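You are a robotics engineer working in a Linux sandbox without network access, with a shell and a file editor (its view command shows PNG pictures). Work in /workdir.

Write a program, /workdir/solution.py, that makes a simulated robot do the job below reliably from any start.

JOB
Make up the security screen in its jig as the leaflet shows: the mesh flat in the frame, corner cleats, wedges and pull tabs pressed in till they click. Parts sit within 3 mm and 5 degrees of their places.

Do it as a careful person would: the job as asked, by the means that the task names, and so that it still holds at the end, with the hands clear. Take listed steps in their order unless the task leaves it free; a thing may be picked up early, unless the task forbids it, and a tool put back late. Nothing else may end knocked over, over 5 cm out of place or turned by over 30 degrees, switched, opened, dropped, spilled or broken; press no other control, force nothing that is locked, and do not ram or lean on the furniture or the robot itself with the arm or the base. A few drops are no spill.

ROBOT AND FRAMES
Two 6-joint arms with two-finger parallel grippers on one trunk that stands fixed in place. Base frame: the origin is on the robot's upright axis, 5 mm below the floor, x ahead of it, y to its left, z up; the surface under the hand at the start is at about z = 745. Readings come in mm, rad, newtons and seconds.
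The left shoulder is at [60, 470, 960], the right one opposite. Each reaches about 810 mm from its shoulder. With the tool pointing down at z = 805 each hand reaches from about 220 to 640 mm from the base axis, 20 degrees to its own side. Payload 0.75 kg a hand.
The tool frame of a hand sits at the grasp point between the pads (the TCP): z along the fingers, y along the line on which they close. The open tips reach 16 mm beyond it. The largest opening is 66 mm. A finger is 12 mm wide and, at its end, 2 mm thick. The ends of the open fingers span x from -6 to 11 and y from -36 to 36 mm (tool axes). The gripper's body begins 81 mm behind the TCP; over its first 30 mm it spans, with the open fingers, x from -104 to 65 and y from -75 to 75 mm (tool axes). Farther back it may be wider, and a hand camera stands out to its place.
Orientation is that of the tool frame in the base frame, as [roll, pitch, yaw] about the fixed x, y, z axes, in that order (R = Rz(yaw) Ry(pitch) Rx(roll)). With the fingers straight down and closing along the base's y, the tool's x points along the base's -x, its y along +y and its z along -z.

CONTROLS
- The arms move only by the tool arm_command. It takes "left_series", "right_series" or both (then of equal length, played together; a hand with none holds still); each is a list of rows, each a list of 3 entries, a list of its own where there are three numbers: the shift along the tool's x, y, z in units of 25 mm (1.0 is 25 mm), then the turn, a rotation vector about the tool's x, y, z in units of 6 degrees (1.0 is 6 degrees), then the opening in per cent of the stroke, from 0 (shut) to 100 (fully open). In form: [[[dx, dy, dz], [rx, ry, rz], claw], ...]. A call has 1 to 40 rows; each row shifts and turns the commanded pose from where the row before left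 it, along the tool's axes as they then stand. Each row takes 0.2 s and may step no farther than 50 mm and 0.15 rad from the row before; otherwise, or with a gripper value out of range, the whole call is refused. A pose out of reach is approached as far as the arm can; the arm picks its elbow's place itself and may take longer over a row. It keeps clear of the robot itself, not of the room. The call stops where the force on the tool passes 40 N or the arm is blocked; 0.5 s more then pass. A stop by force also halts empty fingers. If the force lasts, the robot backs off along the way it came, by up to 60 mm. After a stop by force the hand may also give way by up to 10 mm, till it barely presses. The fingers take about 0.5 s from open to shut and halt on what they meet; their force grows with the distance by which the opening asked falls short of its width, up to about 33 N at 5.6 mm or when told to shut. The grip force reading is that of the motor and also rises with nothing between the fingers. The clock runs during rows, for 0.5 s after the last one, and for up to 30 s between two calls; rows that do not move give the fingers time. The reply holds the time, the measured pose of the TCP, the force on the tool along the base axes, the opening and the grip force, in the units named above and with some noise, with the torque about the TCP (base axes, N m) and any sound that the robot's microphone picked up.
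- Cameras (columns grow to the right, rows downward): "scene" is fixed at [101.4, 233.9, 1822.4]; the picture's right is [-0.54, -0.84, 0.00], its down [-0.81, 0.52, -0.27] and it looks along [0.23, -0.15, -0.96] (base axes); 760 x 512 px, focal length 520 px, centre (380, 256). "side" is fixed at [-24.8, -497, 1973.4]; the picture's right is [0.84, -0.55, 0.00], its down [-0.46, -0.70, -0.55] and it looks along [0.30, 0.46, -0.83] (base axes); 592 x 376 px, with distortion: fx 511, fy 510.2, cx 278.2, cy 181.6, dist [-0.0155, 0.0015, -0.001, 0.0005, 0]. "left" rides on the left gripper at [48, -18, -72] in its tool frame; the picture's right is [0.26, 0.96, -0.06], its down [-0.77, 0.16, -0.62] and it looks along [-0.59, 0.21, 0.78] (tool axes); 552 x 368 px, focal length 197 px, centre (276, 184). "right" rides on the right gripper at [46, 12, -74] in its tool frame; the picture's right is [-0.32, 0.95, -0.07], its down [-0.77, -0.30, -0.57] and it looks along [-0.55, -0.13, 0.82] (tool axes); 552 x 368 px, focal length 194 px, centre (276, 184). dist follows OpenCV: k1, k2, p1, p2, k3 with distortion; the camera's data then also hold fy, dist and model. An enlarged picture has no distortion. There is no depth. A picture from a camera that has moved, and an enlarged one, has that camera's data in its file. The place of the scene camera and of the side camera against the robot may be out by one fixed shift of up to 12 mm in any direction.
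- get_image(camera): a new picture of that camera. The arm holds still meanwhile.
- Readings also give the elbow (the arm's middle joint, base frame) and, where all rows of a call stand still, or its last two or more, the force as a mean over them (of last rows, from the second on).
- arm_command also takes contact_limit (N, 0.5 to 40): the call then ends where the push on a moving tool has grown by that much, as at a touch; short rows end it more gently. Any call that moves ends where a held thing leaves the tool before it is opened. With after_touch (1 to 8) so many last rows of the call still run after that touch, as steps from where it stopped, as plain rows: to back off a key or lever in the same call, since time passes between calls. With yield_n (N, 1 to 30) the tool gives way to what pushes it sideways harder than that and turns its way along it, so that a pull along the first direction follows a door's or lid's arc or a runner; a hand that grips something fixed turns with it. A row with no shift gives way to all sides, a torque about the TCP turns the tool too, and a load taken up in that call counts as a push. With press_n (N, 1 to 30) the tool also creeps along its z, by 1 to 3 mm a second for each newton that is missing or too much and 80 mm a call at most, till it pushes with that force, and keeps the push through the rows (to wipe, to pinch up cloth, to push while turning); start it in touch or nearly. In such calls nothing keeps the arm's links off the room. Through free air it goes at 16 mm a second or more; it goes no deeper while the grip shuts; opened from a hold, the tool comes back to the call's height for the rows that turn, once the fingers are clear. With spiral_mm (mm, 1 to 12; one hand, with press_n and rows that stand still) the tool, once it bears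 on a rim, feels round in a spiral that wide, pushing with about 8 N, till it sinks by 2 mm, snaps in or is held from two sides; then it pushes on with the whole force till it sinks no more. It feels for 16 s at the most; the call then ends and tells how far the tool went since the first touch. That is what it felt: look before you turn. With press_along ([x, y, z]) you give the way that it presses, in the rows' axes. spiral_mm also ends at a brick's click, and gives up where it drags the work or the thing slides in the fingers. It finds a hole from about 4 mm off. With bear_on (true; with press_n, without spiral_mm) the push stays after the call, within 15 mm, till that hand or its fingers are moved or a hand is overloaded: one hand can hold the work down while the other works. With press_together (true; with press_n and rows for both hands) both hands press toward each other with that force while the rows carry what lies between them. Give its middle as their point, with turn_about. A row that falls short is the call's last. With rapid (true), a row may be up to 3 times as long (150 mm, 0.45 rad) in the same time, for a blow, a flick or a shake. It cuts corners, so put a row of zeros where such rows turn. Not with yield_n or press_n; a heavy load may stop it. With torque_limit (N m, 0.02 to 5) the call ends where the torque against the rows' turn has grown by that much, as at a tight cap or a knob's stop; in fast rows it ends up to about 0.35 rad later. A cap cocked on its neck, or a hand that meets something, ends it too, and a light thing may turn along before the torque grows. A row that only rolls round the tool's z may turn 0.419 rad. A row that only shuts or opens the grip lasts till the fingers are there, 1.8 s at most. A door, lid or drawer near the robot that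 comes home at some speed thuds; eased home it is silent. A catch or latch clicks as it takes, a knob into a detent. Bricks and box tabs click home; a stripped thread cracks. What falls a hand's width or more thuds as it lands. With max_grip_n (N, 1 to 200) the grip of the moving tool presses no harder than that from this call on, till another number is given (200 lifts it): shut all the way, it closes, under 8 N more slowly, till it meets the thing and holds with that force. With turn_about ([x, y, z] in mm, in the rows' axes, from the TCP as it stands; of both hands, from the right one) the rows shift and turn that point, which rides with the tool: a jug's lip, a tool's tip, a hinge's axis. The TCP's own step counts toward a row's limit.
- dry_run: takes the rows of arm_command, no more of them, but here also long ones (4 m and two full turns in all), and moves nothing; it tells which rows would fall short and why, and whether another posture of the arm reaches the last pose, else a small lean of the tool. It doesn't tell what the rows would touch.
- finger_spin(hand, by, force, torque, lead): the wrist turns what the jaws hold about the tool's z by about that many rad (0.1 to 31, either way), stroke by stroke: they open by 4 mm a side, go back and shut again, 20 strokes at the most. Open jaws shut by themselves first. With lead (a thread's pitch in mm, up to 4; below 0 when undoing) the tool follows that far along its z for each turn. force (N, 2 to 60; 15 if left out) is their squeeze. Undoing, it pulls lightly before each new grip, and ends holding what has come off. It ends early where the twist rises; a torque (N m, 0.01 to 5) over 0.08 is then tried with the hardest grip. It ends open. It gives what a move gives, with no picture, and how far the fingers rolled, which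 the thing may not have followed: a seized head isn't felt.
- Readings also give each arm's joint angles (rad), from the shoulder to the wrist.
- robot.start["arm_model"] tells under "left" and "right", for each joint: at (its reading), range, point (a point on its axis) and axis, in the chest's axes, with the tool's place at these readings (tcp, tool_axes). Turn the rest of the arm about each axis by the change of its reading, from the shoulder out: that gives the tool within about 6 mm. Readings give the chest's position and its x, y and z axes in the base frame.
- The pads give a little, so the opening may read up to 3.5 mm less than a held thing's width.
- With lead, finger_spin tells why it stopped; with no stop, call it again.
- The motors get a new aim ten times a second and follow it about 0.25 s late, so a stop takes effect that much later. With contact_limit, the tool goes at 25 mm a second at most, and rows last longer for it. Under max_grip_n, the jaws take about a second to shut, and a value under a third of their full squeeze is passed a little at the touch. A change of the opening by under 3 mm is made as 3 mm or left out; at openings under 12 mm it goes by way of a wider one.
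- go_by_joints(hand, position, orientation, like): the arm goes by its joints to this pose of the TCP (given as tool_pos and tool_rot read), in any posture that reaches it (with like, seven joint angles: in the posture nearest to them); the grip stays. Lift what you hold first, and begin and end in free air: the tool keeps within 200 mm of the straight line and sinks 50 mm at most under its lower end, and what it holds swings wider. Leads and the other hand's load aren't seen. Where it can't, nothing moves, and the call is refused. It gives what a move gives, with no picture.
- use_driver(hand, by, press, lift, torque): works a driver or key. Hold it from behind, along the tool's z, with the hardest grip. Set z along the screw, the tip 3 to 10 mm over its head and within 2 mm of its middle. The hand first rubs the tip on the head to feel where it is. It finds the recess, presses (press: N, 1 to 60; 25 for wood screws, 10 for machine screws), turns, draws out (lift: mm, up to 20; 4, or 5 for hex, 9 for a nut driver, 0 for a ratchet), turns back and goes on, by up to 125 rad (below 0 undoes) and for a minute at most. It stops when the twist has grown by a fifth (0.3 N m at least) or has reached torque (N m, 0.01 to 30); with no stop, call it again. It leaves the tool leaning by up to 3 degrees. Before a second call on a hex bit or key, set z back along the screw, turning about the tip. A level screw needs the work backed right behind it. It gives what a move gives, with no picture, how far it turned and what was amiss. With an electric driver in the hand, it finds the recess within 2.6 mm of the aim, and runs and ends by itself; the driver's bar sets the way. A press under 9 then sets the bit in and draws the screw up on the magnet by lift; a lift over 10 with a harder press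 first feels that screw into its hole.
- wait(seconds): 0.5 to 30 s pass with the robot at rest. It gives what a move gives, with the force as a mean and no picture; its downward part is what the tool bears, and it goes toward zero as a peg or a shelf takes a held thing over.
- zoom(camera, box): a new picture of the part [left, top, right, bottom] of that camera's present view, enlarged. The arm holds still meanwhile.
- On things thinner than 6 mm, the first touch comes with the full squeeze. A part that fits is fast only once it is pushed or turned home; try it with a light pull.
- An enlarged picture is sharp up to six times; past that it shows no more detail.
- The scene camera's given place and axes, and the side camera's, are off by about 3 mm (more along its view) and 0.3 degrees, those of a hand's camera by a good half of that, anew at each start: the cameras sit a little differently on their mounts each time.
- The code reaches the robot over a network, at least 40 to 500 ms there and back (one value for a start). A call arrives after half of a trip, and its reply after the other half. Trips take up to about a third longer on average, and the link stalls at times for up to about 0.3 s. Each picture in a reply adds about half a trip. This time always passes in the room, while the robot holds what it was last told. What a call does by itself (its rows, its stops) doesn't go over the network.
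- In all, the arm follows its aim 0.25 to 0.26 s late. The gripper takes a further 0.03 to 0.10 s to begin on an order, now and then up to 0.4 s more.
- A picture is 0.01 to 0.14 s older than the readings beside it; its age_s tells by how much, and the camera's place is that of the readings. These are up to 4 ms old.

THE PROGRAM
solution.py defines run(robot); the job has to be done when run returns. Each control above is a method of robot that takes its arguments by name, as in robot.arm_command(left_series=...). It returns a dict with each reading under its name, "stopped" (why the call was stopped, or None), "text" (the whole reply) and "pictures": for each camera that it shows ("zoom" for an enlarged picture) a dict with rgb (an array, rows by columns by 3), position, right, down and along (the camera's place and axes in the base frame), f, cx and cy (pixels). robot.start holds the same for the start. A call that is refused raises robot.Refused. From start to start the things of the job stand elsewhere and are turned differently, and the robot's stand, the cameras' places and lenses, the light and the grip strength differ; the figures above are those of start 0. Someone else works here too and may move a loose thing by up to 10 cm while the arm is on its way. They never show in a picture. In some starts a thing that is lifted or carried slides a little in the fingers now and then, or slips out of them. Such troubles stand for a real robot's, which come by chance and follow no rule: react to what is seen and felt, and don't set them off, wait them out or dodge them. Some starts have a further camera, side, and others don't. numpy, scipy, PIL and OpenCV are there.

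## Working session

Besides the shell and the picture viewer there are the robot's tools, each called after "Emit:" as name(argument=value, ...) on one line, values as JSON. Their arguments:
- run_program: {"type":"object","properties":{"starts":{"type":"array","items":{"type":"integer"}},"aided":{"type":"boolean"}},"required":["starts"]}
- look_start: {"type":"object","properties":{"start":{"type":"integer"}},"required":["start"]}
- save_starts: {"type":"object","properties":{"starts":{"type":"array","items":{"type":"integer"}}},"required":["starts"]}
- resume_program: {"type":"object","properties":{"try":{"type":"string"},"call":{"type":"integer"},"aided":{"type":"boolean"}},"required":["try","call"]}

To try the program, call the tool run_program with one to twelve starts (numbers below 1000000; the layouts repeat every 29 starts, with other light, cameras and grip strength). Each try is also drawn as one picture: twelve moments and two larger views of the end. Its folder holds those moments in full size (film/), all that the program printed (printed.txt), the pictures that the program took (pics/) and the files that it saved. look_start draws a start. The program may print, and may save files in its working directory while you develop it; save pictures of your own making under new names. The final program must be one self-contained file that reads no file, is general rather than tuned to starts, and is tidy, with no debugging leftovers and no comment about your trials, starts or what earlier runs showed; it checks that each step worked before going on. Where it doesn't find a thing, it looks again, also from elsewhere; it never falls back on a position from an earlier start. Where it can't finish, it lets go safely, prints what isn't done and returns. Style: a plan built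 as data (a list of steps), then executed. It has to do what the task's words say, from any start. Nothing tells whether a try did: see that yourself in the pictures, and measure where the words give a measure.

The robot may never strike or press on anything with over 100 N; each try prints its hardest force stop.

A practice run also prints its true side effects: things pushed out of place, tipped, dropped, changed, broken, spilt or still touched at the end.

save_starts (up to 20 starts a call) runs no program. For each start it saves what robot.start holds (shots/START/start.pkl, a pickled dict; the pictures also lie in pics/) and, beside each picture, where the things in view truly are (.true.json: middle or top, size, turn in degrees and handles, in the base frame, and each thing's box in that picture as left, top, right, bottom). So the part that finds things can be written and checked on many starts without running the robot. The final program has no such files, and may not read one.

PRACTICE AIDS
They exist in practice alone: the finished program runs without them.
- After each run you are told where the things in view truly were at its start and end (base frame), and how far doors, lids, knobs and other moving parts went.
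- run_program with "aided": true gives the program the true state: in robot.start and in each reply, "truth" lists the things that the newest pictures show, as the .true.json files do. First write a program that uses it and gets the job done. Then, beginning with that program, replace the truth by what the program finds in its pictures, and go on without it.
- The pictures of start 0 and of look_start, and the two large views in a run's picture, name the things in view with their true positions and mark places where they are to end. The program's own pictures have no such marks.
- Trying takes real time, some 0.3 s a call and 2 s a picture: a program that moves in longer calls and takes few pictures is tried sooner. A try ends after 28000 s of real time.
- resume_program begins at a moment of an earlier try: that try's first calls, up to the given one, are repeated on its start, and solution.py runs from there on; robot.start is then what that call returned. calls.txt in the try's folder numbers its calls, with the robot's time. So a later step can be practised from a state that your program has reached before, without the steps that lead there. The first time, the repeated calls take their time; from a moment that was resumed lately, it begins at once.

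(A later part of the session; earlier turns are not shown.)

```bash
cd /workdir && ls && wc -l src/*.py && cat src/h_work.py
```

```text
dev
pics
runs
shots
side.bin
solution.py
src
start0
tools
    97 src/a_geom.py
   215 src/b_shape.py
   326 src/c_match.py
   407 src/d_bench.py
   120 src/e_kin.py
   232 src/f_arm.py
   389 src/g_plan.py
   547 src/h_work.py
  2333 total
# ---------------------------------------------------------------- the work

PADS = np.array([(x, y, 15.0) for x in (-25, 30) for y in (-15, 15)])
MOST_ROUNDS, MOST_KNOCKS, MOST_SEARCHES = 28, 5, 4
LIGHT_PUSH, FIRM_PUSH = 6.0, 30.0
NUDGES = [shift((k > 1) * 1.2 * turn(k * 137.5 * DEG * Z)[:3, 0]) for k in range(10)]


def nearest_alike(thing, seat):
    return min(alike(thing.kind, seat), key=lambda pose: stride(pose, thing.pose))


def misfit(thing, seat):
    """How far the thing's corners are from their places at most: sideways, and in height."""
    gaps = apart(thing.pose, nearest_alike(thing, seat), thing.kind.shape.corners)
    return gaps[:2].max(), gaps[2]


def best_face(sights, thing):
    """The pose of a wedge on the table: the one it has, unless it fits the picture much better on another face."""
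    shape, yaw, trials = thing.kind.shape, heading(thing.pose), []
    poses = [lying(shape, face, *thing.middle[:2], yaw, TABLE_HEIGHT) for face in rolled(0, 49, -49, 90, -90, 180)]
    own = max(poses, key=lambda pose: pose[2, :3] @ thing.pose[2, :3])
    for pose in poses:
        found = match(sights, [Body(shape, pose)], thing.middle, doubt_of((3, 4, 2), (2, 1, 1), turn(yaw * Z)))
        head_start = (pose is own) * (9 if own is poses[0] else 28)
        trials.append((found.score + 150 * found.share + head_start, thing.pose if pose is own else found.motion @ pose))
    return max(trials, key=lambda trial: trial[0])[1]


class Fitter:
    """Carries out the steps of the plan with whichever arm suits."""

    def __init__(self, robot):
        self.bench, self.arms = Bench(robot), [Arm(robot, side) for side in SHOULDERS]
        self.parked, self.calibrated = set(), set()
        self.step = self.move = self.nudges = None
        self.shunned, self.drifts, self.searched = [], {}, False
        self.margins = itertools.cycle((0, 7, -7))  # Jagged edges can look like wires, but not at every enlargement.

    # ---- getting about

    def park(self, arm):
        way = np.sign(SHOULDERS[arm.side][1])
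        pose = shift(190, way * 660, 1030) @ turn(way * 0.9 * Z) @ DOWN
        for _ in range(3 * (arm not in self.parked)):
            arm.stand_off()
            arm.anchor()
            arm.follow(*route(arm, pose, self.bench.bodies(arm.load)))
            if stride(arm.pose, pose) < 120:
                break
        self.parked.add(arm)

    def clear_view(self):
        for arm in self.arms:
            self.park(arm)

    def travel(self, arm, pose):
        for other in self.arms:
            if other is not arm:
                self.park(other)
        arm.adrift |= arm in self.parked  # A stop of the other arm resets this one's command as well.
        self.parked.discard(arm)
        arm.stand_off()
        arm.arrive(pose, route(arm, pose, self.bench.bodies(arm.load)))

    def nearest_arm(self, point):
        return min(self.arms, key=lambda arm: np.linalg.norm(point - SHOULDERS[arm.side]) + 60 * (arm in self.parked))

    # ---- looking

    def survey(self, anew):
        self.clear_view()
        if 'jig' not in self.bench.fixtures:
            self.bench.find_jig()
        self.bench.survey(self.step.kind, anew)

    def surroundings(self, arm, *but):
        if arm.load:
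            arm.load.pose = arm.pose @ arm.load_in_tool
        return [arm.fingers, *self.bench.bodies(*but)]

    def look(self, arm):
        """A picture from the hand, placed by the jig and the parts that are known to sit in it."""
        view, bench = arm.picture(), self.bench
        if np.linalg.norm((arm.pose - bench.jig)[:2, 3]) < 240:
            seated = [thing for thing in bench.things if thing.seated and thing.kind.name != 'mesh']
            landmarks = [bench.fixtures['jig'], *(thing.body for thing in seated)]
            others = [body for body in self.surroundings(arm, *seated) if body is not landmarks[0]]
            arm.calibration.learn(view, arm.camera, arm.pose[:3, 3], landmarks, others, least=0.4)
        return view

    def calibrate(self, arm):
        """Looks at the jig in several postures of the wrist."""
        if arm in self.calibrated:
            return
        x, y = self.bench.jig[:2, 3] - SHOULDERS[arm.side][:2]
        toward = shift(*SHOULDERS[arm.side][:2], self.bench.jig[2, 3]) @ turn(np.arctan2(y, x) * Z)
        near = min(np.hypot(x, y) - 60, 540)
        arm.opening = Arm.STROKE
        postures = ((-60, 0, 110, 20, 0, 0), (0, 50, 85, 25, 15, 60), (-20, -50, 80, 5, -15, -60),
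                    (20, 0, 75, 30, -15, 10), (0, 0, 75, 0, 10, 120))
        for out, aside, up, lean, roll, spin in postures:
            self.travel(arm, toward @ shift(near + out, aside, up) @ turn(DEG * np.array([roll, -lean, 0]))
                        @ turn(spin * DEG * Z) @ DOWN)
            arm.learn_fingers(self.look(arm))
        self.calibrated.add(arm)

    def refind(self, arm, thing):
        """Finds a loose thing with the hand's camera; on the dark frame, only few of its edges show."""
        view = self.bench.prepared(self.look(arm), thing.kind, thing.middle)
        least = (0.18 if self.bench.on_jig(thing.middle) else 0.35) * 0.75 ** self.bench.times_lost(thing)
        others, before = self.surroundings(arm, thing), thing.pose
        seek = functools.partial(arm.calibration.learn, view, arm.camera, thing.middle, [thing.body], others)
        widely = thing.doubt + doubt_of((4, 4, 5), (6, 3, 3), turn(heading(thing.pose) * Z))
        found = seek(thing.doubt, least) or seek(widely, least + 0.12)
        if not found or np.linalg.norm(apply(found.motion, thing.middle) - thing.middle) > 22:
            raise Lost(thing, 'is not where it was')
        thing.pose, thing.merit = found.motion @ thing.pose, max(thing.merit, 2 * found.share)
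        if 'wedge' in thing.kind.name and corners_of(thing.body)[:, 2].min() < TABLE_HEIGHT + 4:
            thing.pose = best_face([(view, others)], thing)
        if np.linalg.norm(rotvec(thing.pose @ inv(before))) > 20 * DEG:
            raise Trouble(f'the {thing.kind.name} lies otherwise than it seemed to')

    def inspect(self, arm, thing):
        """Goes to look at a thing from above."""
        self.calibrate(arm)
        arm.opening = Arm.STROKE
        self.travel(arm, viewpoint(arm, thing.middle, 60))
        self.refind(arm, thing)

    def search(self, kind):
        """The loose parts of a kind; unless the scene camera has made sure of one, the hands look for it."""
        bench = self.bench
        enough, self.searched = 0 if self.searched else SURE, True
        spots = [thing.middle for thing in bench.loose(kind.name) + bench.lost[-1:] + bench.of_kind('board')]
        spots += [bench.jig[:3, 3]] + [(x, y) for y in (500, 300, 100, -100, -300, -480) for x in (330, 540)]
        for x, y, *_ in spots:
            if any(thing.merit >= enough for thing in bench.loose(kind.name)):
                break
            point = np.array([x, y, TABLE_HEIGHT])
            arm = self.nearest_arm(point)
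            if hand_fits(viewpoint(arm, point, 140), 0, bench.bodies()):
                self.calibrate(arm)
                arm.opening = 0
                self.travel(arm, viewpoint(arm, point, 140))
                bench.find(Plan(self.look(arm), bench.beyond_table), kind.name)
        if not bench.loose(kind.name):
            bench.vain_searches[kind.name] += 1
            raise Trouble(f'no {kind.name} is to be found')
        return bench.loose(kind.name)

    def hard_to_see(self, thing):
        """Against the frame's many lines, the ends of a wedge can't be made out."""
        return 'wedge' in thing.kind.name and self.bench.on_jig(thing.middle)

    def watch_load(self, arm, play=1.0, roll=0.4):
        """Finds where the load sits in the fingers: about where it did, or slid some way along the pads."""
        view, thing = self.look(arm), arm.load
        sights, plain = [(view, self.surroundings(arm, thing))], not self.hard_to_see(thing)
        slide = play if plain else 0.1
        little = doubt_of((0.3 * slide, 0.1 * play, 0.3 * slide), (roll, 0.5 * slide, 0.15 * play), arm.pose)
        guesses = [(thing.pose, little, 7)] + plain * [(thing.pose, little + doubt_of((4, 0, 3), (1, 8, 0), arm.pose), 0)]
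        thing.pose = best_guess(sights, thing.kind.shape, apply(arm.pose, TIP - 4 * Z), guesses)[0]
        arm.load_in_tool = inv(arm.pose) @ thing.pose

    def show_load(self, move):
        """Looks at the load against the bare table."""
        arm = move.arm
        self.travel(arm, shift(40 * Z) @ put_aside(self.bench, move).goal @ inv(arm.load_in_tool))
        self.watch_load(arm, 4.0, 3.0)

    def review(self, arm, thing, seat):
        """Takes a part to be in its seat, unless the picture speaks against that; tells whether the part shows."""
        guesses = [(nearest_alike(thing, seat), doubt_of(0.7, (0.5, 0.2, 0.2), seat), 11),
                   (thing.pose, doubt_of(2.0, (2.5, 1.5, 1.5), seat), 0)]
        sights = [(self.look(arm), self.surroundings(arm, thing))]
        pose, share = best_guess(sights, thing.kind.shape, thing.middle, guesses)
        thing.pose = pose if share > 0.35 else guesses[0][0]
        return share > 0.35

    def watch_sheet(self, thing):
        self.clear_view()
        pose = self.bench.mesh_on_frame(next(self.margins))
        if pose is None:
            raise Lost(thing, 'is not to be seen on the frame')
        thing.pose = pose

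    # ---- handling

    def pick(self, move):
        _, arm, thing, grip, *_ = move
        self.calibrate(arm)
        arm.opening, up = grip.opening, along_pads(thing.pose @ grip.pose)
        scoop = 4 * (Z - up[2] * up)  # Of a rolled hand, the lower finger is to touch first.
        self.travel(arm, shift((grip.depth + 28) * up) @ thing.pose @ grip.pose)
        for _ in range(2):
            self.refind(arm, thing)
            arm.check_reach(thing.pose @ grip.pose, 3.0)
            arm.settle(shift((grip.depth + 5) * up + scoop) @ thing.pose @ grip.pose, PADS, (1.2, 1.2, 2.0))
        arm.sink((arm.tip - scoop - apply(thing.pose @ grip.pose, TIP))[2] + grip.dig, up)
        arm.grip(0)
        if not -3.5 < arm.width - grip.width < 2:
            self.shunned.append(grip.pose)
            raise Lost(thing, 'was missed by the fingers')
        offset = twist_between(inv(grip.pose), inv(arm.pose) @ thing.pose, TIP) * (1, 0, 1, 1, 1, 0)
        arm.lift(thing, twisted(inv(grip.pose), offset, TIP), arm.width)
        # Once lifted, a part turns flat to the pads, except for a wedge that they hold across its corners.
        side = max(np.vstack([arm.load_in_tool[:3, :3].T * way for way in SIDES]), key=lambda axis: axis[1])
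        wedged = 'wedge' in thing.kind.name and arm.width > grip.width - 0.35
        if side[1] > 0.9 and (not wedged or self.bench.in_board(thing.kind, thing.pose)):
            arm.load_in_tool, side, wedged = turn(np.cross(side, Y), TIP - 3 * Z) @ arm.load_in_tool, Y, False
        self.watch_load(arm, 4.0, 1 + 20 * abs(side[2]))
        if wedged and move.manner == 'seat' and len(self.shunned) < 4:
            raise Trouble(f'the {thing.kind.name} sits askew in the fingers')

    def bring(self, move, height, slack=1.0):
        """Holds the load at this height exactly above its goal."""
        _, arm, thing, *_ = move
        self.travel(arm, shift((height + 18) * Z) @ attitude(move) @ inv(arm.load_in_tool))
        self.watch_load(arm)
        for attempt in range(8):
            place, tolerance = shift(height * Z) @ attitude(move), slack * 1.12 ** attempt * np.array([0.5, 0.5, 1.4])
            arm.settle(place @ inv(arm.load_in_tool), apply(arm.load_in_tool, thing.kind.shape.corners), tolerance)
            self.watch_load(arm)
            if (apart(thing.pose, place, thing.kind.shape.corners) < 1.5 * tolerance).all():
                return
        raise Trouble(f'the {thing.kind.name} does not come to rest above its place')

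    def lower(self, move, beyond=0.0):
        """Lowers the load till it is at its goal where the fingers hold it."""
        arm = move.arm
        arm.sink((arm.tip - apply(move.goal @ inv(arm.load_in_tool), TIP))[2] + beyond)

    def enter(self, move, nudge):
        """Lowers the load into the mouth of its seat, allowing for how the arm has drifted in doing so before.

        A short bar is slid in from outside till it drops behind the stops.  A wedge goes in with the end nearer to
        the fingers first, and is slid till that end butts on its neighbour.
        """
        arm, way = move.arm, SIDES[int(apply(move.grip.pose, TIP)[0] > 0)]
        entry = np.multiply(self.step.entry, (way, 1, 1))
        aimed = move._replace(goal=shift(-self.drifts[arm]) @ move.goal @ nudge @ shift(entry))
        self.bring(aimed, self.step.height)
        above = arm.tip
        self.lower(aimed)
        self.drifts[arm] = 0.3 * self.drifts[arm] + np.clip(arm.tip - above, -3, 3) * (0.6, 0.6, 0)
        for beyond in (0, 0.35, 0.7) if any(entry) else ():
            pose = attitude(move) @ nudge @ shift(-beyond * entry * (1, 1, 0)) @ inv(arm.load_in_tool)
            arm.drag(pose, LIGHT_PUSH, 16.0 if self.step.clicks and not beyond else 8.0)
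            if arm.clicks if self.step.clicks else (arm.tip - apply(pose, TIP))[2] < 2:
                break

    def push_in(self, move, aim):
        """Presses the load into its seat, firmly only if it has entered; tells whether it is about as low as the aim."""
        _, arm, thing, grip, *_ = move
        for force in (LIGHT_PUSH, FIRM_PUSH):
            arm.press(force)
            thing.clicked = self.step.clicks and arm.clicks > 0
            if thing.clicked:
                return True
            self.watch_load(arm, 2.0, 2.0)
            rises = (apply(thing.pose, thing.kind.shape.corners) - apply(aim, thing.kind.shape.corners))[:, 2]
            height = min(max(rises.mean(), rises.max() - 3.5), (arm.tip - apply(aim @ grip.pose, TIP))[2] + 4.5)
            if height > 6.6 or not self.step.clicks:
                break
        return height < 4.5

    def set_down(self, move):
        _, arm, thing, _, goal, _ = move
        shape = thing.kind.shape
        self.bring(move, 6.0, 3.0)
        self.lower(move, 0.8)
        arm.release()
        face = min(thing.kind.faces, key=lambda face: np.linalg.norm((face - goal)[2, :3]))
        floor = corners_of(Body(shape, goal))[:, 2].min()
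        thing.pose = lying(shape, face, *thing.middle[:2], heading(thing.pose), floor)
        thing.doubt = doubt_of((2.5, 2.5, 0.7), (2, 1, 3), turn(heading(thing.pose) * Z))

    def touch(self, arm, thing, grip):
        """Sets the fingertips down at the thing; gives how much higher than planned they come to rest."""
        self.calibrate(arm)
        arm.opening, pose = grip.opening, thing.pose @ grip.pose
        self.travel(arm, shift((grip.depth + 25) * Z) @ pose)
        self.look(arm)
        arm.settle(shift((grip.depth + 8) * Z) @ pose, PADS, (1.2, 1.2, 2.0))
        arm.sink((arm.tip - apply(pose, TIP))[2] + grip.dig)
        return (arm.tip - apply(pose, TIP))[2]

    def look_anew_for(self, thing):
        self.bench.things.remove(thing)
        self.survey(anew=False)

    # ---- the manners of a move

    def relay(self, move):
        self.pick(move)
        self.set_down(move)

    def tumble(self, move):
        """Sets a wedge down on an edge and tips it over onto its next face."""
        _, arm, thing, _, goal, _ = move
        self.pick(move)
        self.bring(move, 6.0, 3.0)
        self.lower(move, 0.8)
        arm.load = None
        arm.grip(arm.width + 3.5)
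        arm.glide(22 * np.cross(Z, goal[:3, 0]), 3.0)
        arm.release()
        self.look_anew_for(thing)

    def rescue(self, move):
        """Takes a part as it happens to lie, and lays it where it is plain to see."""
        _, arm, thing, grip, goal, _ = move
        seen = copy.copy(thing)
        if not self.bench.on_jig(thing.middle):
            with contextlib.suppress(Trouble):
                self.inspect(arm, seen)
        thing.pose = shift(seen.middle - thing.middle) @ thing.pose
        self.touch(arm, thing, grip)
        arm.grip(0)
        if arm.width < 4:
            raise Lost(thing, 'was missed by the fingers')
        arm.lift(thing, inv(arm.pose) @ thing.pose, 7.0)
        self.travel(arm, shift(22 * Z) @ goal @ grip.pose)
        self.lower(move)
        arm.grip(grip.opening)
        arm.release()
        self.look_anew_for(thing)

    def haul(self, move):
        _, arm, thing, grip, goal, _ = move
        self.touch(arm, thing, grip)
        start = arm.pose
        arm.drag(goal @ inv(thing.pose) @ start, LIGHT_PUSH)
        twist = twist_between(start, arm.pose, apply(start, TIP)) * (1, 1, 0, 0, 0, 1)
        thing.pose, way = twisted(thing.pose, twist, apply(start, TIP)), np.linalg.norm(twist[:3])
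        thing.doubt = doubt_of((1.5 + way / 8, 1.5 + way / 8, 0.7), (1, 1, 1 + way / 12))
        arm.rise()

    def seat(self, move):
        _, arm, thing, _, goal, _ = move
        self.pick(move)
        arm.clicks = 0
        for nudge in itertools.islice(self.nudges, 5):
            if self.hard_to_see(thing):
                self.show_load(move)
            aim = attitude(move)
            self.enter(move, nudge)
            if self.push_in(move, aim):
                break
            arm.glide(15 * Z)
        else:
            raise Trouble(f'the {thing.kind.name} does not go in')
        arm.release()
        thing.doubt = doubt_of(1.5, (2, 1.5, 1.5), thing.pose)
        if not (thing.clicked or self.review(arm, thing, goal) or self.step.clicks):
            raise Lost(thing, 'is not where it was put')

    def spread(self, move):
        """Takes the mesh by its faces and lays it on the frame, far edge first."""
        _, arm, thing, grip, goal, _ = move
        self.inspect(arm, thing)
        thing.doubt, arm.opening = doubt_of(1.0, 0.7), grip.opening
        outside, under, *tilting = sheet_path(thing.body, grip, False)
        self.travel(arm, outside)
        arm.settle(outside, PADS, (2.0, 2.0, 2.0))
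        self.look(arm)
        arm.glide((under - arm.pose)[:3, 3])
        in_tool = inv(grip.pose) @ shift((apply(under, TIP) - arm.tip) * (1, 1, 0) @ thing.pose[:3, :3])
        arm.grip(GAPES[0])
        arm.sweep(tilting, GAPES[1:])
        arm.grip(0)
        arm.lift(thing, in_tool, grip.width)
        self.look(arm)
        outside, *tilting = sheet_path(Body(thing.kind.shape, goal), grip._replace(pose=inv(arm.load_in_tool)), True)
        self.travel(arm, shift(25 * Z) @ tilting[-1])
        self.look(arm)
        arm.settle(shift(15 * Z) @ tilting[-1], apply(arm.load_in_tool, thing.kind.shape.corners), (1.5, 1.5, 3.0))
        arm.glide((tilting[-1] - arm.pose)[2, 3] * Z)
        arm.load = None
        arm.grip(GAPES[-1])
        arm.sweep(tilting[-2::-1], GAPES[-2::-1])
        self.look(arm)
        arm.glide((outside - tilting[0])[:3, 3])
        arm.glide(30 * Z, 9.0)
        thing.pose, thing.doubt = shift(1.3 * Z) @ goal, doubt_of((5, 5, 1), (1, 1, 3))

    # ---- finishing a part that has been put in

    def press_home(self, thing, seat):
        """Presses on the part where it stands highest, till it sits; tells whether it does."""
        spots = top_spots(thing.kind)
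        for attempt in range(4):
            aside, high = misfit(thing, seat)
            heard = any(arm.clicks for arm in self.arms)
            if thing.clicked or aside < 2.5 and high < 2.5 and (heard or not self.step.clicks):
                return True
            if attempt == 3 or aside > 4 or high > 6:
                break
            weighted = [(*spot, cost - apply(thing.pose, spot)[2] / 2) for *spot, cost in spots]
            hold = next(holds(self.arms, [thing.pose], touches(weighted), self.bench.bodies(thing)), None)
            if not hold:
                break
            self.touch(hold.arm, thing, hold.grip)
            thing.clicked = hold.arm.press(FIRM_PUSH + 3 * attempt if self.step.clicks else 2 * LIGHT_PUSH)
            pressed = apply(hold.grip.pose, TIP)
            felt = (hold.arm.tip - apply(seat, pressed))[2] > -4
            hold.arm.rise()
            spots = [(*spot, cost + 3 * (np.linalg.norm(spot - pressed) < 10)) for *spot, cost in spots]
            if not (thing.clicked or self.review(hold.arm, thing, seat) or felt):
                raise Lost(thing, 'is not where it was put')
        return False

    def ease_in(self, thing, seat):
        """Slides the mesh on the frame till it drops into its recess; tells whether it has."""
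        if not self.bench.on_jig(thing.middle):
            return False
        fits, aside, ahead = 0, np.inf, 1
        for _ in range(8):
            # A mesh that is caught on the rim by a hair seems to fit, too; a further push takes it in.
            # One that stays a single wire out however it is pushed has had its wires miscounted.
            self.watch_sheet(thing)
            goal = nearest_alike(thing, seat)
            before, aside = aside, misfit(thing, goal)[0]
            fits = fits + 1 if aside < 1.4 else (fits + 0.35) * (aside < 1.4 + WIRE_PITCH)
            if fits >= 2:
                return True
            way = np.clip((inv(thing.pose) @ goal)[:3, 3], -0.5, 0.5) * (2, 2, 0)
            ahead = -2 if ahead > 0 and aside > max(before - 1, 3) else 1  # A leading edge that catches is relieved.
            spots = [(*spot, cost - ahead * (spot @ way) / 60) for *spot, cost in top_spots(thing.kind)]
            hold = next(holds(self.arms, [thing.pose], touches(spots, 45), self.bench.bodies(thing)), None)
            if not hold:
                break
            twist = twist_between(thing.pose, goal @ shift(1.5 * way)) * (1, 1, 0, 0, 0, 1)
            self.haul(Move(0, hold.arm, thing, hold.grip, twisted(thing.pose, twist), 'haul'))
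        raise Trouble('the mesh does not drop into its recess')

    # ---- the steps

    def advance(self):
        """Does the next thing that the step needs; tells whether the step is done."""
        bench, step = self.bench, self.step
        seat = bench.jig @ shift((bench.scale - 1) * step.place[:3, 3]) @ step.place
        things = self.search(bench.kinds[step.kind])
        things = [thing for thing in things if bench.on_jig(thing.middle)] or things
        things = [thing for thing in things if thing.merit >= SURE] or things
        for thing in things:
            if step.finish(self, thing, seat):
                thing.pose, thing.seated = nearest_alike(thing, seat), True
                return True
        self.move = step.choose(bench, self.arms, things, seat, self.shunned)
        if not self.move:
            self.inspect(self.nearest_arm(things[0].middle), things[0])
            raise Trouble(f'no hand can take the {step.kind} as it lies')
        if self.move.manner == 'haul':
            self.inspect(self.move.arm, self.move.thing)
        getattr(self, self.move.manner)(self.move)
        return False

    def free_hands(self):
        """Lays down what the hands hold, and lifts them clear."""
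        for arm in set(self.arms) - self.parked:
            with contextlib.suppress(Trouble):
                if arm.load:
                    arm.glide(20 * Z)
                    self.set_down(put_aside(self.bench, self.move))
            if arm.load:
                corners = corners_of(Body(arm.load.kind.shape, arm.pose @ arm.load_in_tool))
                arm.sink(max((corners[:, 2] - self.bench.floor_under(corners, arm.load)).min(), 1))
                self.bench.lose(arm.load)
            arm.release()

    def carry_out(self, step):
        """Works at the step till it has been checked as done; after trouble, it begins again with a new look."""
        self.step, self.move, self.shunned, self.nudges = step, None, [], itertools.cycle(NUDGES)
        self.drifts, self.searched, troubled = dict.fromkeys(self.arms, np.zeros(3)), False, False
        for arm in self.arms:
            arm.clicks = arm.knocks = 0
        for rounds in range(MOST_ROUNDS):
            try:
                if troubled:
                    self.free_hands()
                if troubled or not rounds:
                    self.survey(anew=not rounds)
                troubled = False
                if self.advance():
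                    return
            except Trouble as trouble:
                print(f'{step.title}: {trouble}')
                troubled = True
                if isinstance(trouble, Lost):
                    self.bench.lose(trouble.thing)
                if self.move:
                    self.shunned.append(self.move.grip.pose)
            if sum(arm.knocks for arm in self.arms) >= MOST_KNOCKS:
                raise Trouble('the arms keep meeting something')
            if self.bench.vain_searches[step.kind] >= MOST_SEARCHES:
                break
        raise Trouble('it has not worked after many attempts')


# ---------------------------------------------------------------- the plan

# place: in the jig's frame; entry: the offset from it at which the part is lowered, from this height, to be slid home.
Step = namedtuple('Step', 'title kind place clicks choose finish height entry',
                  defaults=(False, part_move, Fitter.press_home, 13.0, (0, 0, 0)))
NEAR, RIGHT, FAR, LEFT = range(4)


def frame_side(side, inward=0.0, up=0.0, along=0.0):
    """A pose on one side of the frame, in the jig's frame."""
    half, reach = (FRAME_LONG, FRAME_SHORT)[::SIDES[side % 2]]
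    return turn(side * np.pi / 2 * Z) @ shift(along * half, inward - reach, up)


PLAN = [
    Step('far long bar', 'long bar', frame_side(FAR)),
    Step('near long bar', 'long bar', frame_side(NEAR)),
    Step('left short bar', 'short bar', frame_side(LEFT), entry=(0, -4, 6)),
    Step('right short bar', 'short bar', frame_side(RIGHT), entry=(0, -4, 6)),
    Step('far left cleat', 'cleat', frame_side(LEFT, 0, 6.2, -1), clicks=True),
    Step('far right cleat', 'cleat', frame_side(FAR, 0, 6.2, -1), clicks=True),
    Step('near right cleat', 'cleat', frame_side(RIGHT, 0, 6.2, -1), clicks=True),
    Step('near left cleat', 'cleat', frame_side(NEAR, 0, 6.2, -1), clicks=True),
    Step('mesh', 'mesh', shift(BAR_LEDGE * Z), choose=sheet_move, finish=Fitter.ease_in),
    Step('far long wedge', 'long wedge', frame_side(FAR, 24.1, 7), clicks=True, entry=(4.5, 0, 2)),
    Step('near long wedge', 'long wedge', frame_side(NEAR, 24.1, 7), clicks=True, entry=(4.5, 0, 2)),
    Step('right short wedge', 'short wedge', frame_side(RIGHT, 24.1, 7), clicks=True, entry=(4.5, 0, 2)),
    Step('left short wedge', 'short wedge', frame_side(LEFT, 24.1, 7), clicks=True, entry=(4.5, 0, 2)),
    Step('left pull tab', 'tab', frame_side(LEFT, 8.6, 6.2), clicks=True, height=20.0),
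    Step('right pull tab', 'tab', frame_side(RIGHT, 8.6, 6.2), clicks=True, height=20.0),
]


def run(robot):
    fitter, done = Fitter(robot), 0
    try:
        for step in PLAN:
            fitter.carry_out(step)
            done += 1
    except (Trouble, robot.Refused) as trouble:
        print(f'Giving up: {trouble}.')
    with contextlib.suppress(Trouble, robot.Refused):
        fitter.free_hands()
        fitter.clear_view()
    print('Not done: ' + ', '.join(step.title for step in PLAN[done:]) if PLAN[done:] else 'The screen is made up.')
```

```bash
cd /workdir && cat src/f_arm.py
```

```text
# ---------------------------------------------------------------- moving an arm

def stride(first, second):
    """The length of a step between two tool poses; a turn counts like the arc of a 330 mm lever."""
    twist = twist_between(first, second)
    return max(np.linalg.norm(twist[:3]), 330 * np.linalg.norm(twist[3:]))


def along_pads(pose):
    """The steepest way up that keeps the pads of a tool in this pose in their planes."""
    return unit(Z - pose[2, 1] * pose[:3, 1])


class Arm:
    """One arm with its gripper and camera.  Poses are the tool's true ones, on the scene camera's map.

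    Friction makes each joint trail its command by a lag that depends on the way it last moved; the lags are
    learnt as the arm goes and added to the commands.  The joints are springs, so a force is a further offset.
    """
    STROKE, READING_SIGNS = 65.9, {'left': (-1, 1, 1, -1, 1, -1), 'right': 1}
    FAST, BRISK, SLOW = 36.0, 15.0, 5.0
    HOOK = np.array([14, 26, 24, 24, 24, 26]) / 1000
    LAG_LIMIT = np.array([25, 55, 55, 60, 45, 35]) / 1000
    STIFFNESS = np.array([100, 260, 200, 25, 100, 18]) * 1000.0

    def __init__(self, robot, side):
        self.robot, self.side = robot, side
        self.joints = self.width = self.force = self.hemmed = None
        self.clicks, self.knocks, self.adrift = 0, 0, True
        self.note(robot.start)
        self.aim, self.opening = chain(side, self.joints)[0], self.STROKE
        self.calibration = Calibration(side, inv(self.aim) @ View(robot.start['pictures'][side]).told)
        self.lags = np.array([[-5, -30, -13, -2, -3, -5], [5, -5, -2, 2, 3, 5]]) / 1000
        self.ways = np.zeros(6)
        self.load = self.load_in_tool = self.load_width = None

    def note(self, reply):
        """Takes in the readings; gives the reason if the robot stopped."""
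        pose = shift(reply[f'{self.side}_tool_pos'])
        pose[:3, :3] = Rotation.from_euler('xyz', reply[f'{self.side}_tool_rot']).as_matrix()
        self.joints, self.width = joints_of(self.side, pose), reply[f'{self.side}_grip_width']
        self.force = reply[f'{self.side}_force']
        self.clicks += bool(re.search('heard.*(snap|click)', reply['text']))
        self.adrift |= 'out of reach' in reply['text']
        self.hemmed = "the robot's body" in reply['text']
        return reply['stopped']

    @property
    def pose(self):
        return self.calibration.tool(self.joints)

    @property
    def tip(self):
        return apply(self.pose, TIP)

    @property
    def fingers(self):
        return Body(finger_shape(round(2 * self.width) / 2), self.pose)

    def joints_for(self, pose):
        return np.clip(self.calibration.joints(pose), JOINT_LOW, JOINT_HIGH)

    def check_reach(self, pose, tolerance):
        if stride(self.calibration.tool(self.joints_for(pose)), pose) > tolerance:
            raise Trouble(f'the {self.side} arm does not reach that far')

    def give(self, force):
        """The offsets of the joints' commands that make the fingertips push with this force."""
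        pose, rates = chain(self.side, self.joints)
        return rates.T @ np.r_[force, np.cross(pose[:3, :3] @ TIP, force)] / self.STIFFNESS

    def lose_aim(self):
        self.aim, self.adrift = chain(self.side, self.joints + self.lags.mean(0))[0], True

    def anchor(self):
        """Restates the commanded pose, which a stop leaves unknown.  The tool has to be in free air."""
        if self.adrift:
            self.lose_aim()
            angles = Rotation.from_matrix(self.aim[:3, :3]).as_euler('xyz')
            posture = np.insert(self.joints * self.READING_SIGNS[self.side], 2, 0)
            with contextlib.suppress(self.robot.Refused):
                self.adrift = bool(self.note(self.robot.go_by_joints(
                    hand=self.side, position=self.aim[:3, 3].tolist(), orientation=angles.tolist(), like=posture.tolist())))

    def send(self, aims, touching=False):
        """Commands these poses in turn; tells whether all went through.  Only an intended touch may stop them."""
        rows, claw = [], float(np.clip(100 * self.opening / self.STROKE, 0, 100))
        for aim in aims:
            count = int(stride(self.aim, aim) / 48) + 1
            for step in [twist_between(self.aim, aim) / count] * count:
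                row, self.aim = inv(self.aim) @ twisted(self.aim, step), twisted(self.aim, step)
                rows.append([(row[:3, 3] / 25).tolist(), (rotvec(row) / (6 * DEG)).tolist(), claw])
        for first in range(0, len(rows), 40):
            stop = self.note(self.robot.arm_command(**{f'{self.side}_series': rows[first:first + 40]})) or ''
            if stop:
                self.lose_aim()
            if self.load and ('left the tool' in stop or self.width < max(self.load_width - 4, 0.3)):
                thing, self.load = self.load, None
                raise Lost(thing, 'slipped out of the fingers')
            if stop and not touching and 'left the tool' not in stop:
                self.knocks += 1
                raise Trouble(f'the {self.side} arm was {stop.split(";")[0]}')
            if stop:
                return False
        return True

    def follow(self, *legs, force=np.zeros(3), touching=False):
        """Goes straight in joint space along legs of (joints, mm a row)."""
        start, aims, give = self.joints, [], self.give(force)
        for end, pace in legs:
            poses = [chain(self.side, joints)[0] for joints in np.linspace(start, end, 5)]
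            count = max(1, round(4 * max(map(stride, poses, poses[1:])) / pace))
            for joints in np.linspace(start, end, count + 1)[1:]:
                self.ways = np.clip(self.ways + (end - start) / count / 0.0015, -1, 1)
                lag = self.lags.mean(0) + self.ways * (self.lags[1] - self.lags[0]) / 2
                aims.append(chain(self.side, joints + lag + give)[0])
            start = end
        return self.send(aims, touching)

    def arrive(self, pose, legs=()):
        """Comes down on the pose through free air with every joint on the move, and learns the lags from it."""
        goal = self.joints_for(pose)
        back = self.joints_for(shift(14 * Z) @ pose) - goal
        rising = (back < 0.004).astype(int)
        hook = goal + (1 - 2 * rising) * np.maximum(np.abs(back), self.HOOK)
        self.anchor()
        self.follow(*legs, (hook, self.BRISK), (hook, self.BRISK), (goal, 9.0))
        miss = goal - self.joints
        if np.abs(miss).max() > 0.08 or self.force[2] > 11:
            self.knocks, self.adrift = self.knocks + 1, True
            raise Trouble(f'the {self.side} arm did not get where it was sent')
        if not self.adrift:
            change = np.clip(miss, -0.015, 0.015) * np.where(rising == [[0], [1]], 0.6, 0.2)
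            self.lags = np.clip(self.lags + change, -self.LAG_LIMIT, self.LAG_LIMIT)
            self.adrift = (np.abs(self.lags) == self.LAG_LIMIT).any()

    def settle(self, pose, points, tolerance):
        """Repeats the arrival until these points of the tool frame lie within the tolerance, which widens."""
        self.check_reach(pose, 8.0)
        for attempt in range(16):
            if (apart(self.pose, pose, points) < np.multiply(tolerance, 1.14 ** attempt)).all():
                return
            self.arrive(pose)
        raise Trouble(f'the {self.side} arm does not come to rest where it should')

    def glide(self, step, pace=SLOW):
        """Shifts the tool in a straight line; it may touch things on the way."""
        count = int(np.linalg.norm(step) / 25) + 1
        legs = [(self.joints_for(shift(step * (k + 1) / count) @ self.pose), pace) for k in range(count)]
        return self.follow(*legs, touching=True)

    def stand_off(self):
        """Gets the hand away from the robot's plinth, where most moves would be held back."""
        for step in ((12, 0, 3), (15, 0, 12), (20, 0, 20)):
            if plinth_room(self.side, self.joints[None])[0] < 1 or self.hemmed:
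                self.glide(np.array(step))

    def rise(self):
        self.glide(32 * along_pads(self.pose), 8.0)

    def sink(self, depth, up=Z):
        """Lowers the fingertips by this much, or till they bear lightly on something."""
        height = self.tip[2] - depth
        going = self.glide(-depth * up / up[2])
        for _ in range(2):
            if going and self.tip[2] > height + 1.0 and self.force[2] < 9:
                going = self.send([shift(max(height - self.tip[2], -2.5) * Z) @ self.aim], touching=True)

    def press(self, most):
        """Bears down ever harder, up to about this force or till something clicks, and lets off again."""
        start, give, clicks, tip = joints_of(self.side, self.aim), self.give(-Z), self.clicks, self.tip
        for force in np.linspace(0, most, int(np.ceil(most / 6)) + 1)[1:]:
            if not self.send([chain(self.side, start + (force - less) * give)[0] for less in (2.5, 0)], touching=True):
                return self.clicks > clicks
            if self.clicks > clicks or np.linalg.norm(self.tip - tip) > 9:
                break
        self.send([chain(self.side, start + share * force * give)[0] for share in (0.6, 0.3, 0)], touching=True)
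        return self.clicks > clicks

    def drag(self, pose, load, most=8.0):
        """Takes the tool to the pose while it bears on something, pulling as much as friction asks, up to the most."""
        goal, pull = apply(pose, TIP), np.zeros(3)
        way = unit((goal - self.tip) * (1, 1, 0))
        for _ in range(10 + int(np.linalg.norm(goal - self.tip) / 8)):
            tip, left = self.tip, twist_between(self.pose, pose, self.tip) * (1, 1, 0, 1, 1, 1)
            step = left * min(1, 15 / max(np.linalg.norm(left[:3]), 1))
            joints = self.joints_for(twisted(self.pose, step, tip))
            if not self.follow((joints, self.SLOW), force=pull - load * Z, touching=True):
                return
            short = (tip + step[:3] - self.tip) * (1, 1, 0)
            pull += unit(short) * min(0.5 + 0.2 * np.linalg.norm(short), 1.5) * most / 8
            if (goal - self.tip) @ way < 0.4 or np.linalg.norm(pull) > most or abs(goal - self.tip)[2] > 9:
                break
        self.follow((self.joints, self.SLOW), force=-load * Z, touching=True)

    def grip(self, opening):
        self.opening = opening
        self.send([self.aim] * 2)

    def lift(self, thing, in_tool, width):
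        self.load, self.load_in_tool, self.load_width = thing, in_tool, width
        thing.merit, thing.unclear, thing.handled = max(thing.merit, SURE), False, True
        self.glide(35 * Z, 9.0)

    def release(self):
        """Eases off, opens the fingers and lifts them clear."""
        if self.load:
            self.load.pose, self.load = self.pose @ self.load_in_tool, None
        self.opening = max(self.width + 8, 21 * (self.width > 3))
        self.follow(*[(self.joints, self.SLOW)] * 2, touching=True)
        self.rise()

    def sweep(self, poses, openings):
        for pose, self.opening in zip(poses, openings):
            self.follow((self.joints_for(pose), 9.0))

    def picture(self):
        view = View(self.robot.get_image(camera=self.side)['pictures'][self.side])
        self.joints = joints_of(self.side, view.told @ inv(self.calibration.mount))
        view.pose = self.camera(self.calibration.values)
        self.calibration.wander(self.pose[:3, 3])
        return view

    def camera(self, values):
        return self.calibration.camera(self.joints, values)

    def learn_fingers(self, view):
        """Finds the camera's place on the gripper from how it sees the fingers."""
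        tips, roots = (Body(finger_shape(self.width, FINGER_SECTIONS[k:k + 2]), np.eye(4)) for k in (0, 1))
        self.calibration.learn(view, self.calibration.camera_in_tool, TIP, [tips], [roots], doubt_of(0.5, 0.2))
```

```bash
cd /workdir && cat tools/entry.py && cat tools/build.py && ls runs | tail -30
```

```text
import pickle,sys,re,numpy as np
np.set_printoptions(precision=0,suppress=True,linewidth=200)
for a in sys.argv[1:]:
    r,k=a.split(':'); L=pickle.load(open('/workdir/runs/%s/log.pkl'%r.replace('s','_start'),'rb')); step=None; C=[]
    for l in L:
        if l[0]=='note' and l[1].startswith('STEP'): step=l[1].split()[1]
        if step==k and l[0]=='call' and isinstance(l[4],dict): C.append(l)
        if step and int(step)==int(k)+1 and l[0]=='call' and isinstance(l[4],dict) and l[4].get('truth'): end=l[4]['truth']; break
    D=[l for l in C if 'enter' in l[5] and 'bring' not in l[5]]; side='left' if 'left_series' in D[0][3] else 'right'; tcp=np.array(D[0][4][side+'_tool_pos'])
    name='long mesh wedge' if int(k)<11 else 'short mesh wedge'
    near=lambda T,p:min((t for t in T if t['name']==name),key=lambda t:np.linalg.norm(t['centre']-p),default=None)
    e=near(end,tcp); c=np.array(e['centre']); u=np.array([np.cos(np.radians(e['yaw'])),np.sin(np.radians(e['yaw'])),0]); u*=np.sign((tcp-c)@u)
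    m=np.array([t['centre'] for t in end if 'sheet' in t['name']][0]); v=np.cross([0,0,1],u); v*=np.sign((m-c)@v); A=np.array([u,v,[0,0,1]])
    out=[]; n=D[0][1]-1
    for l in D:
        if l[1]>n+1: break
        n=l[1]; t=near(l[4].get('truth',[]),c); s='%s t%d h%d'%(A@(t['centre']-c),t['tilt'],t['foot_top_z'][1]-e['foot_top_z'][1]) if t else '?'
        out.append(('' if out and s==last else s+' ')+'F%s'%(-A@l[4][side+'_force'])); last=s
    print(a,D[0][1],re.sub(r'\[ +','[',re.sub(r'\.? +',' ',' ; '.join(out))).replace('.]',']').replace('-0','0'))
import sys,glob
src=''.join(open(f).read() for f in sorted(glob.glob('/workdir/src/*.py')))
for f in sys.argv[1:]: src+='\n\n'+open(f).read()
compile(src,'solution.py','exec'); open('/workdir/solution.py','w').write(src); print(len(src.splitlines()),'lines')
024_start65
024_start66
024_start68
024_start70
024_start71
025_start101
025_start87
025_start88
025_start89
025_start90
025_start91
025_start92
025_start93
025_start95
025_start96
025_start98
025_start99
026_start117
026_start118
026_start120
026_start121
026_start123
026_start124
026_start125
026_start126
026_start127
026_start128
026_start129
026_start130
027_start9
```

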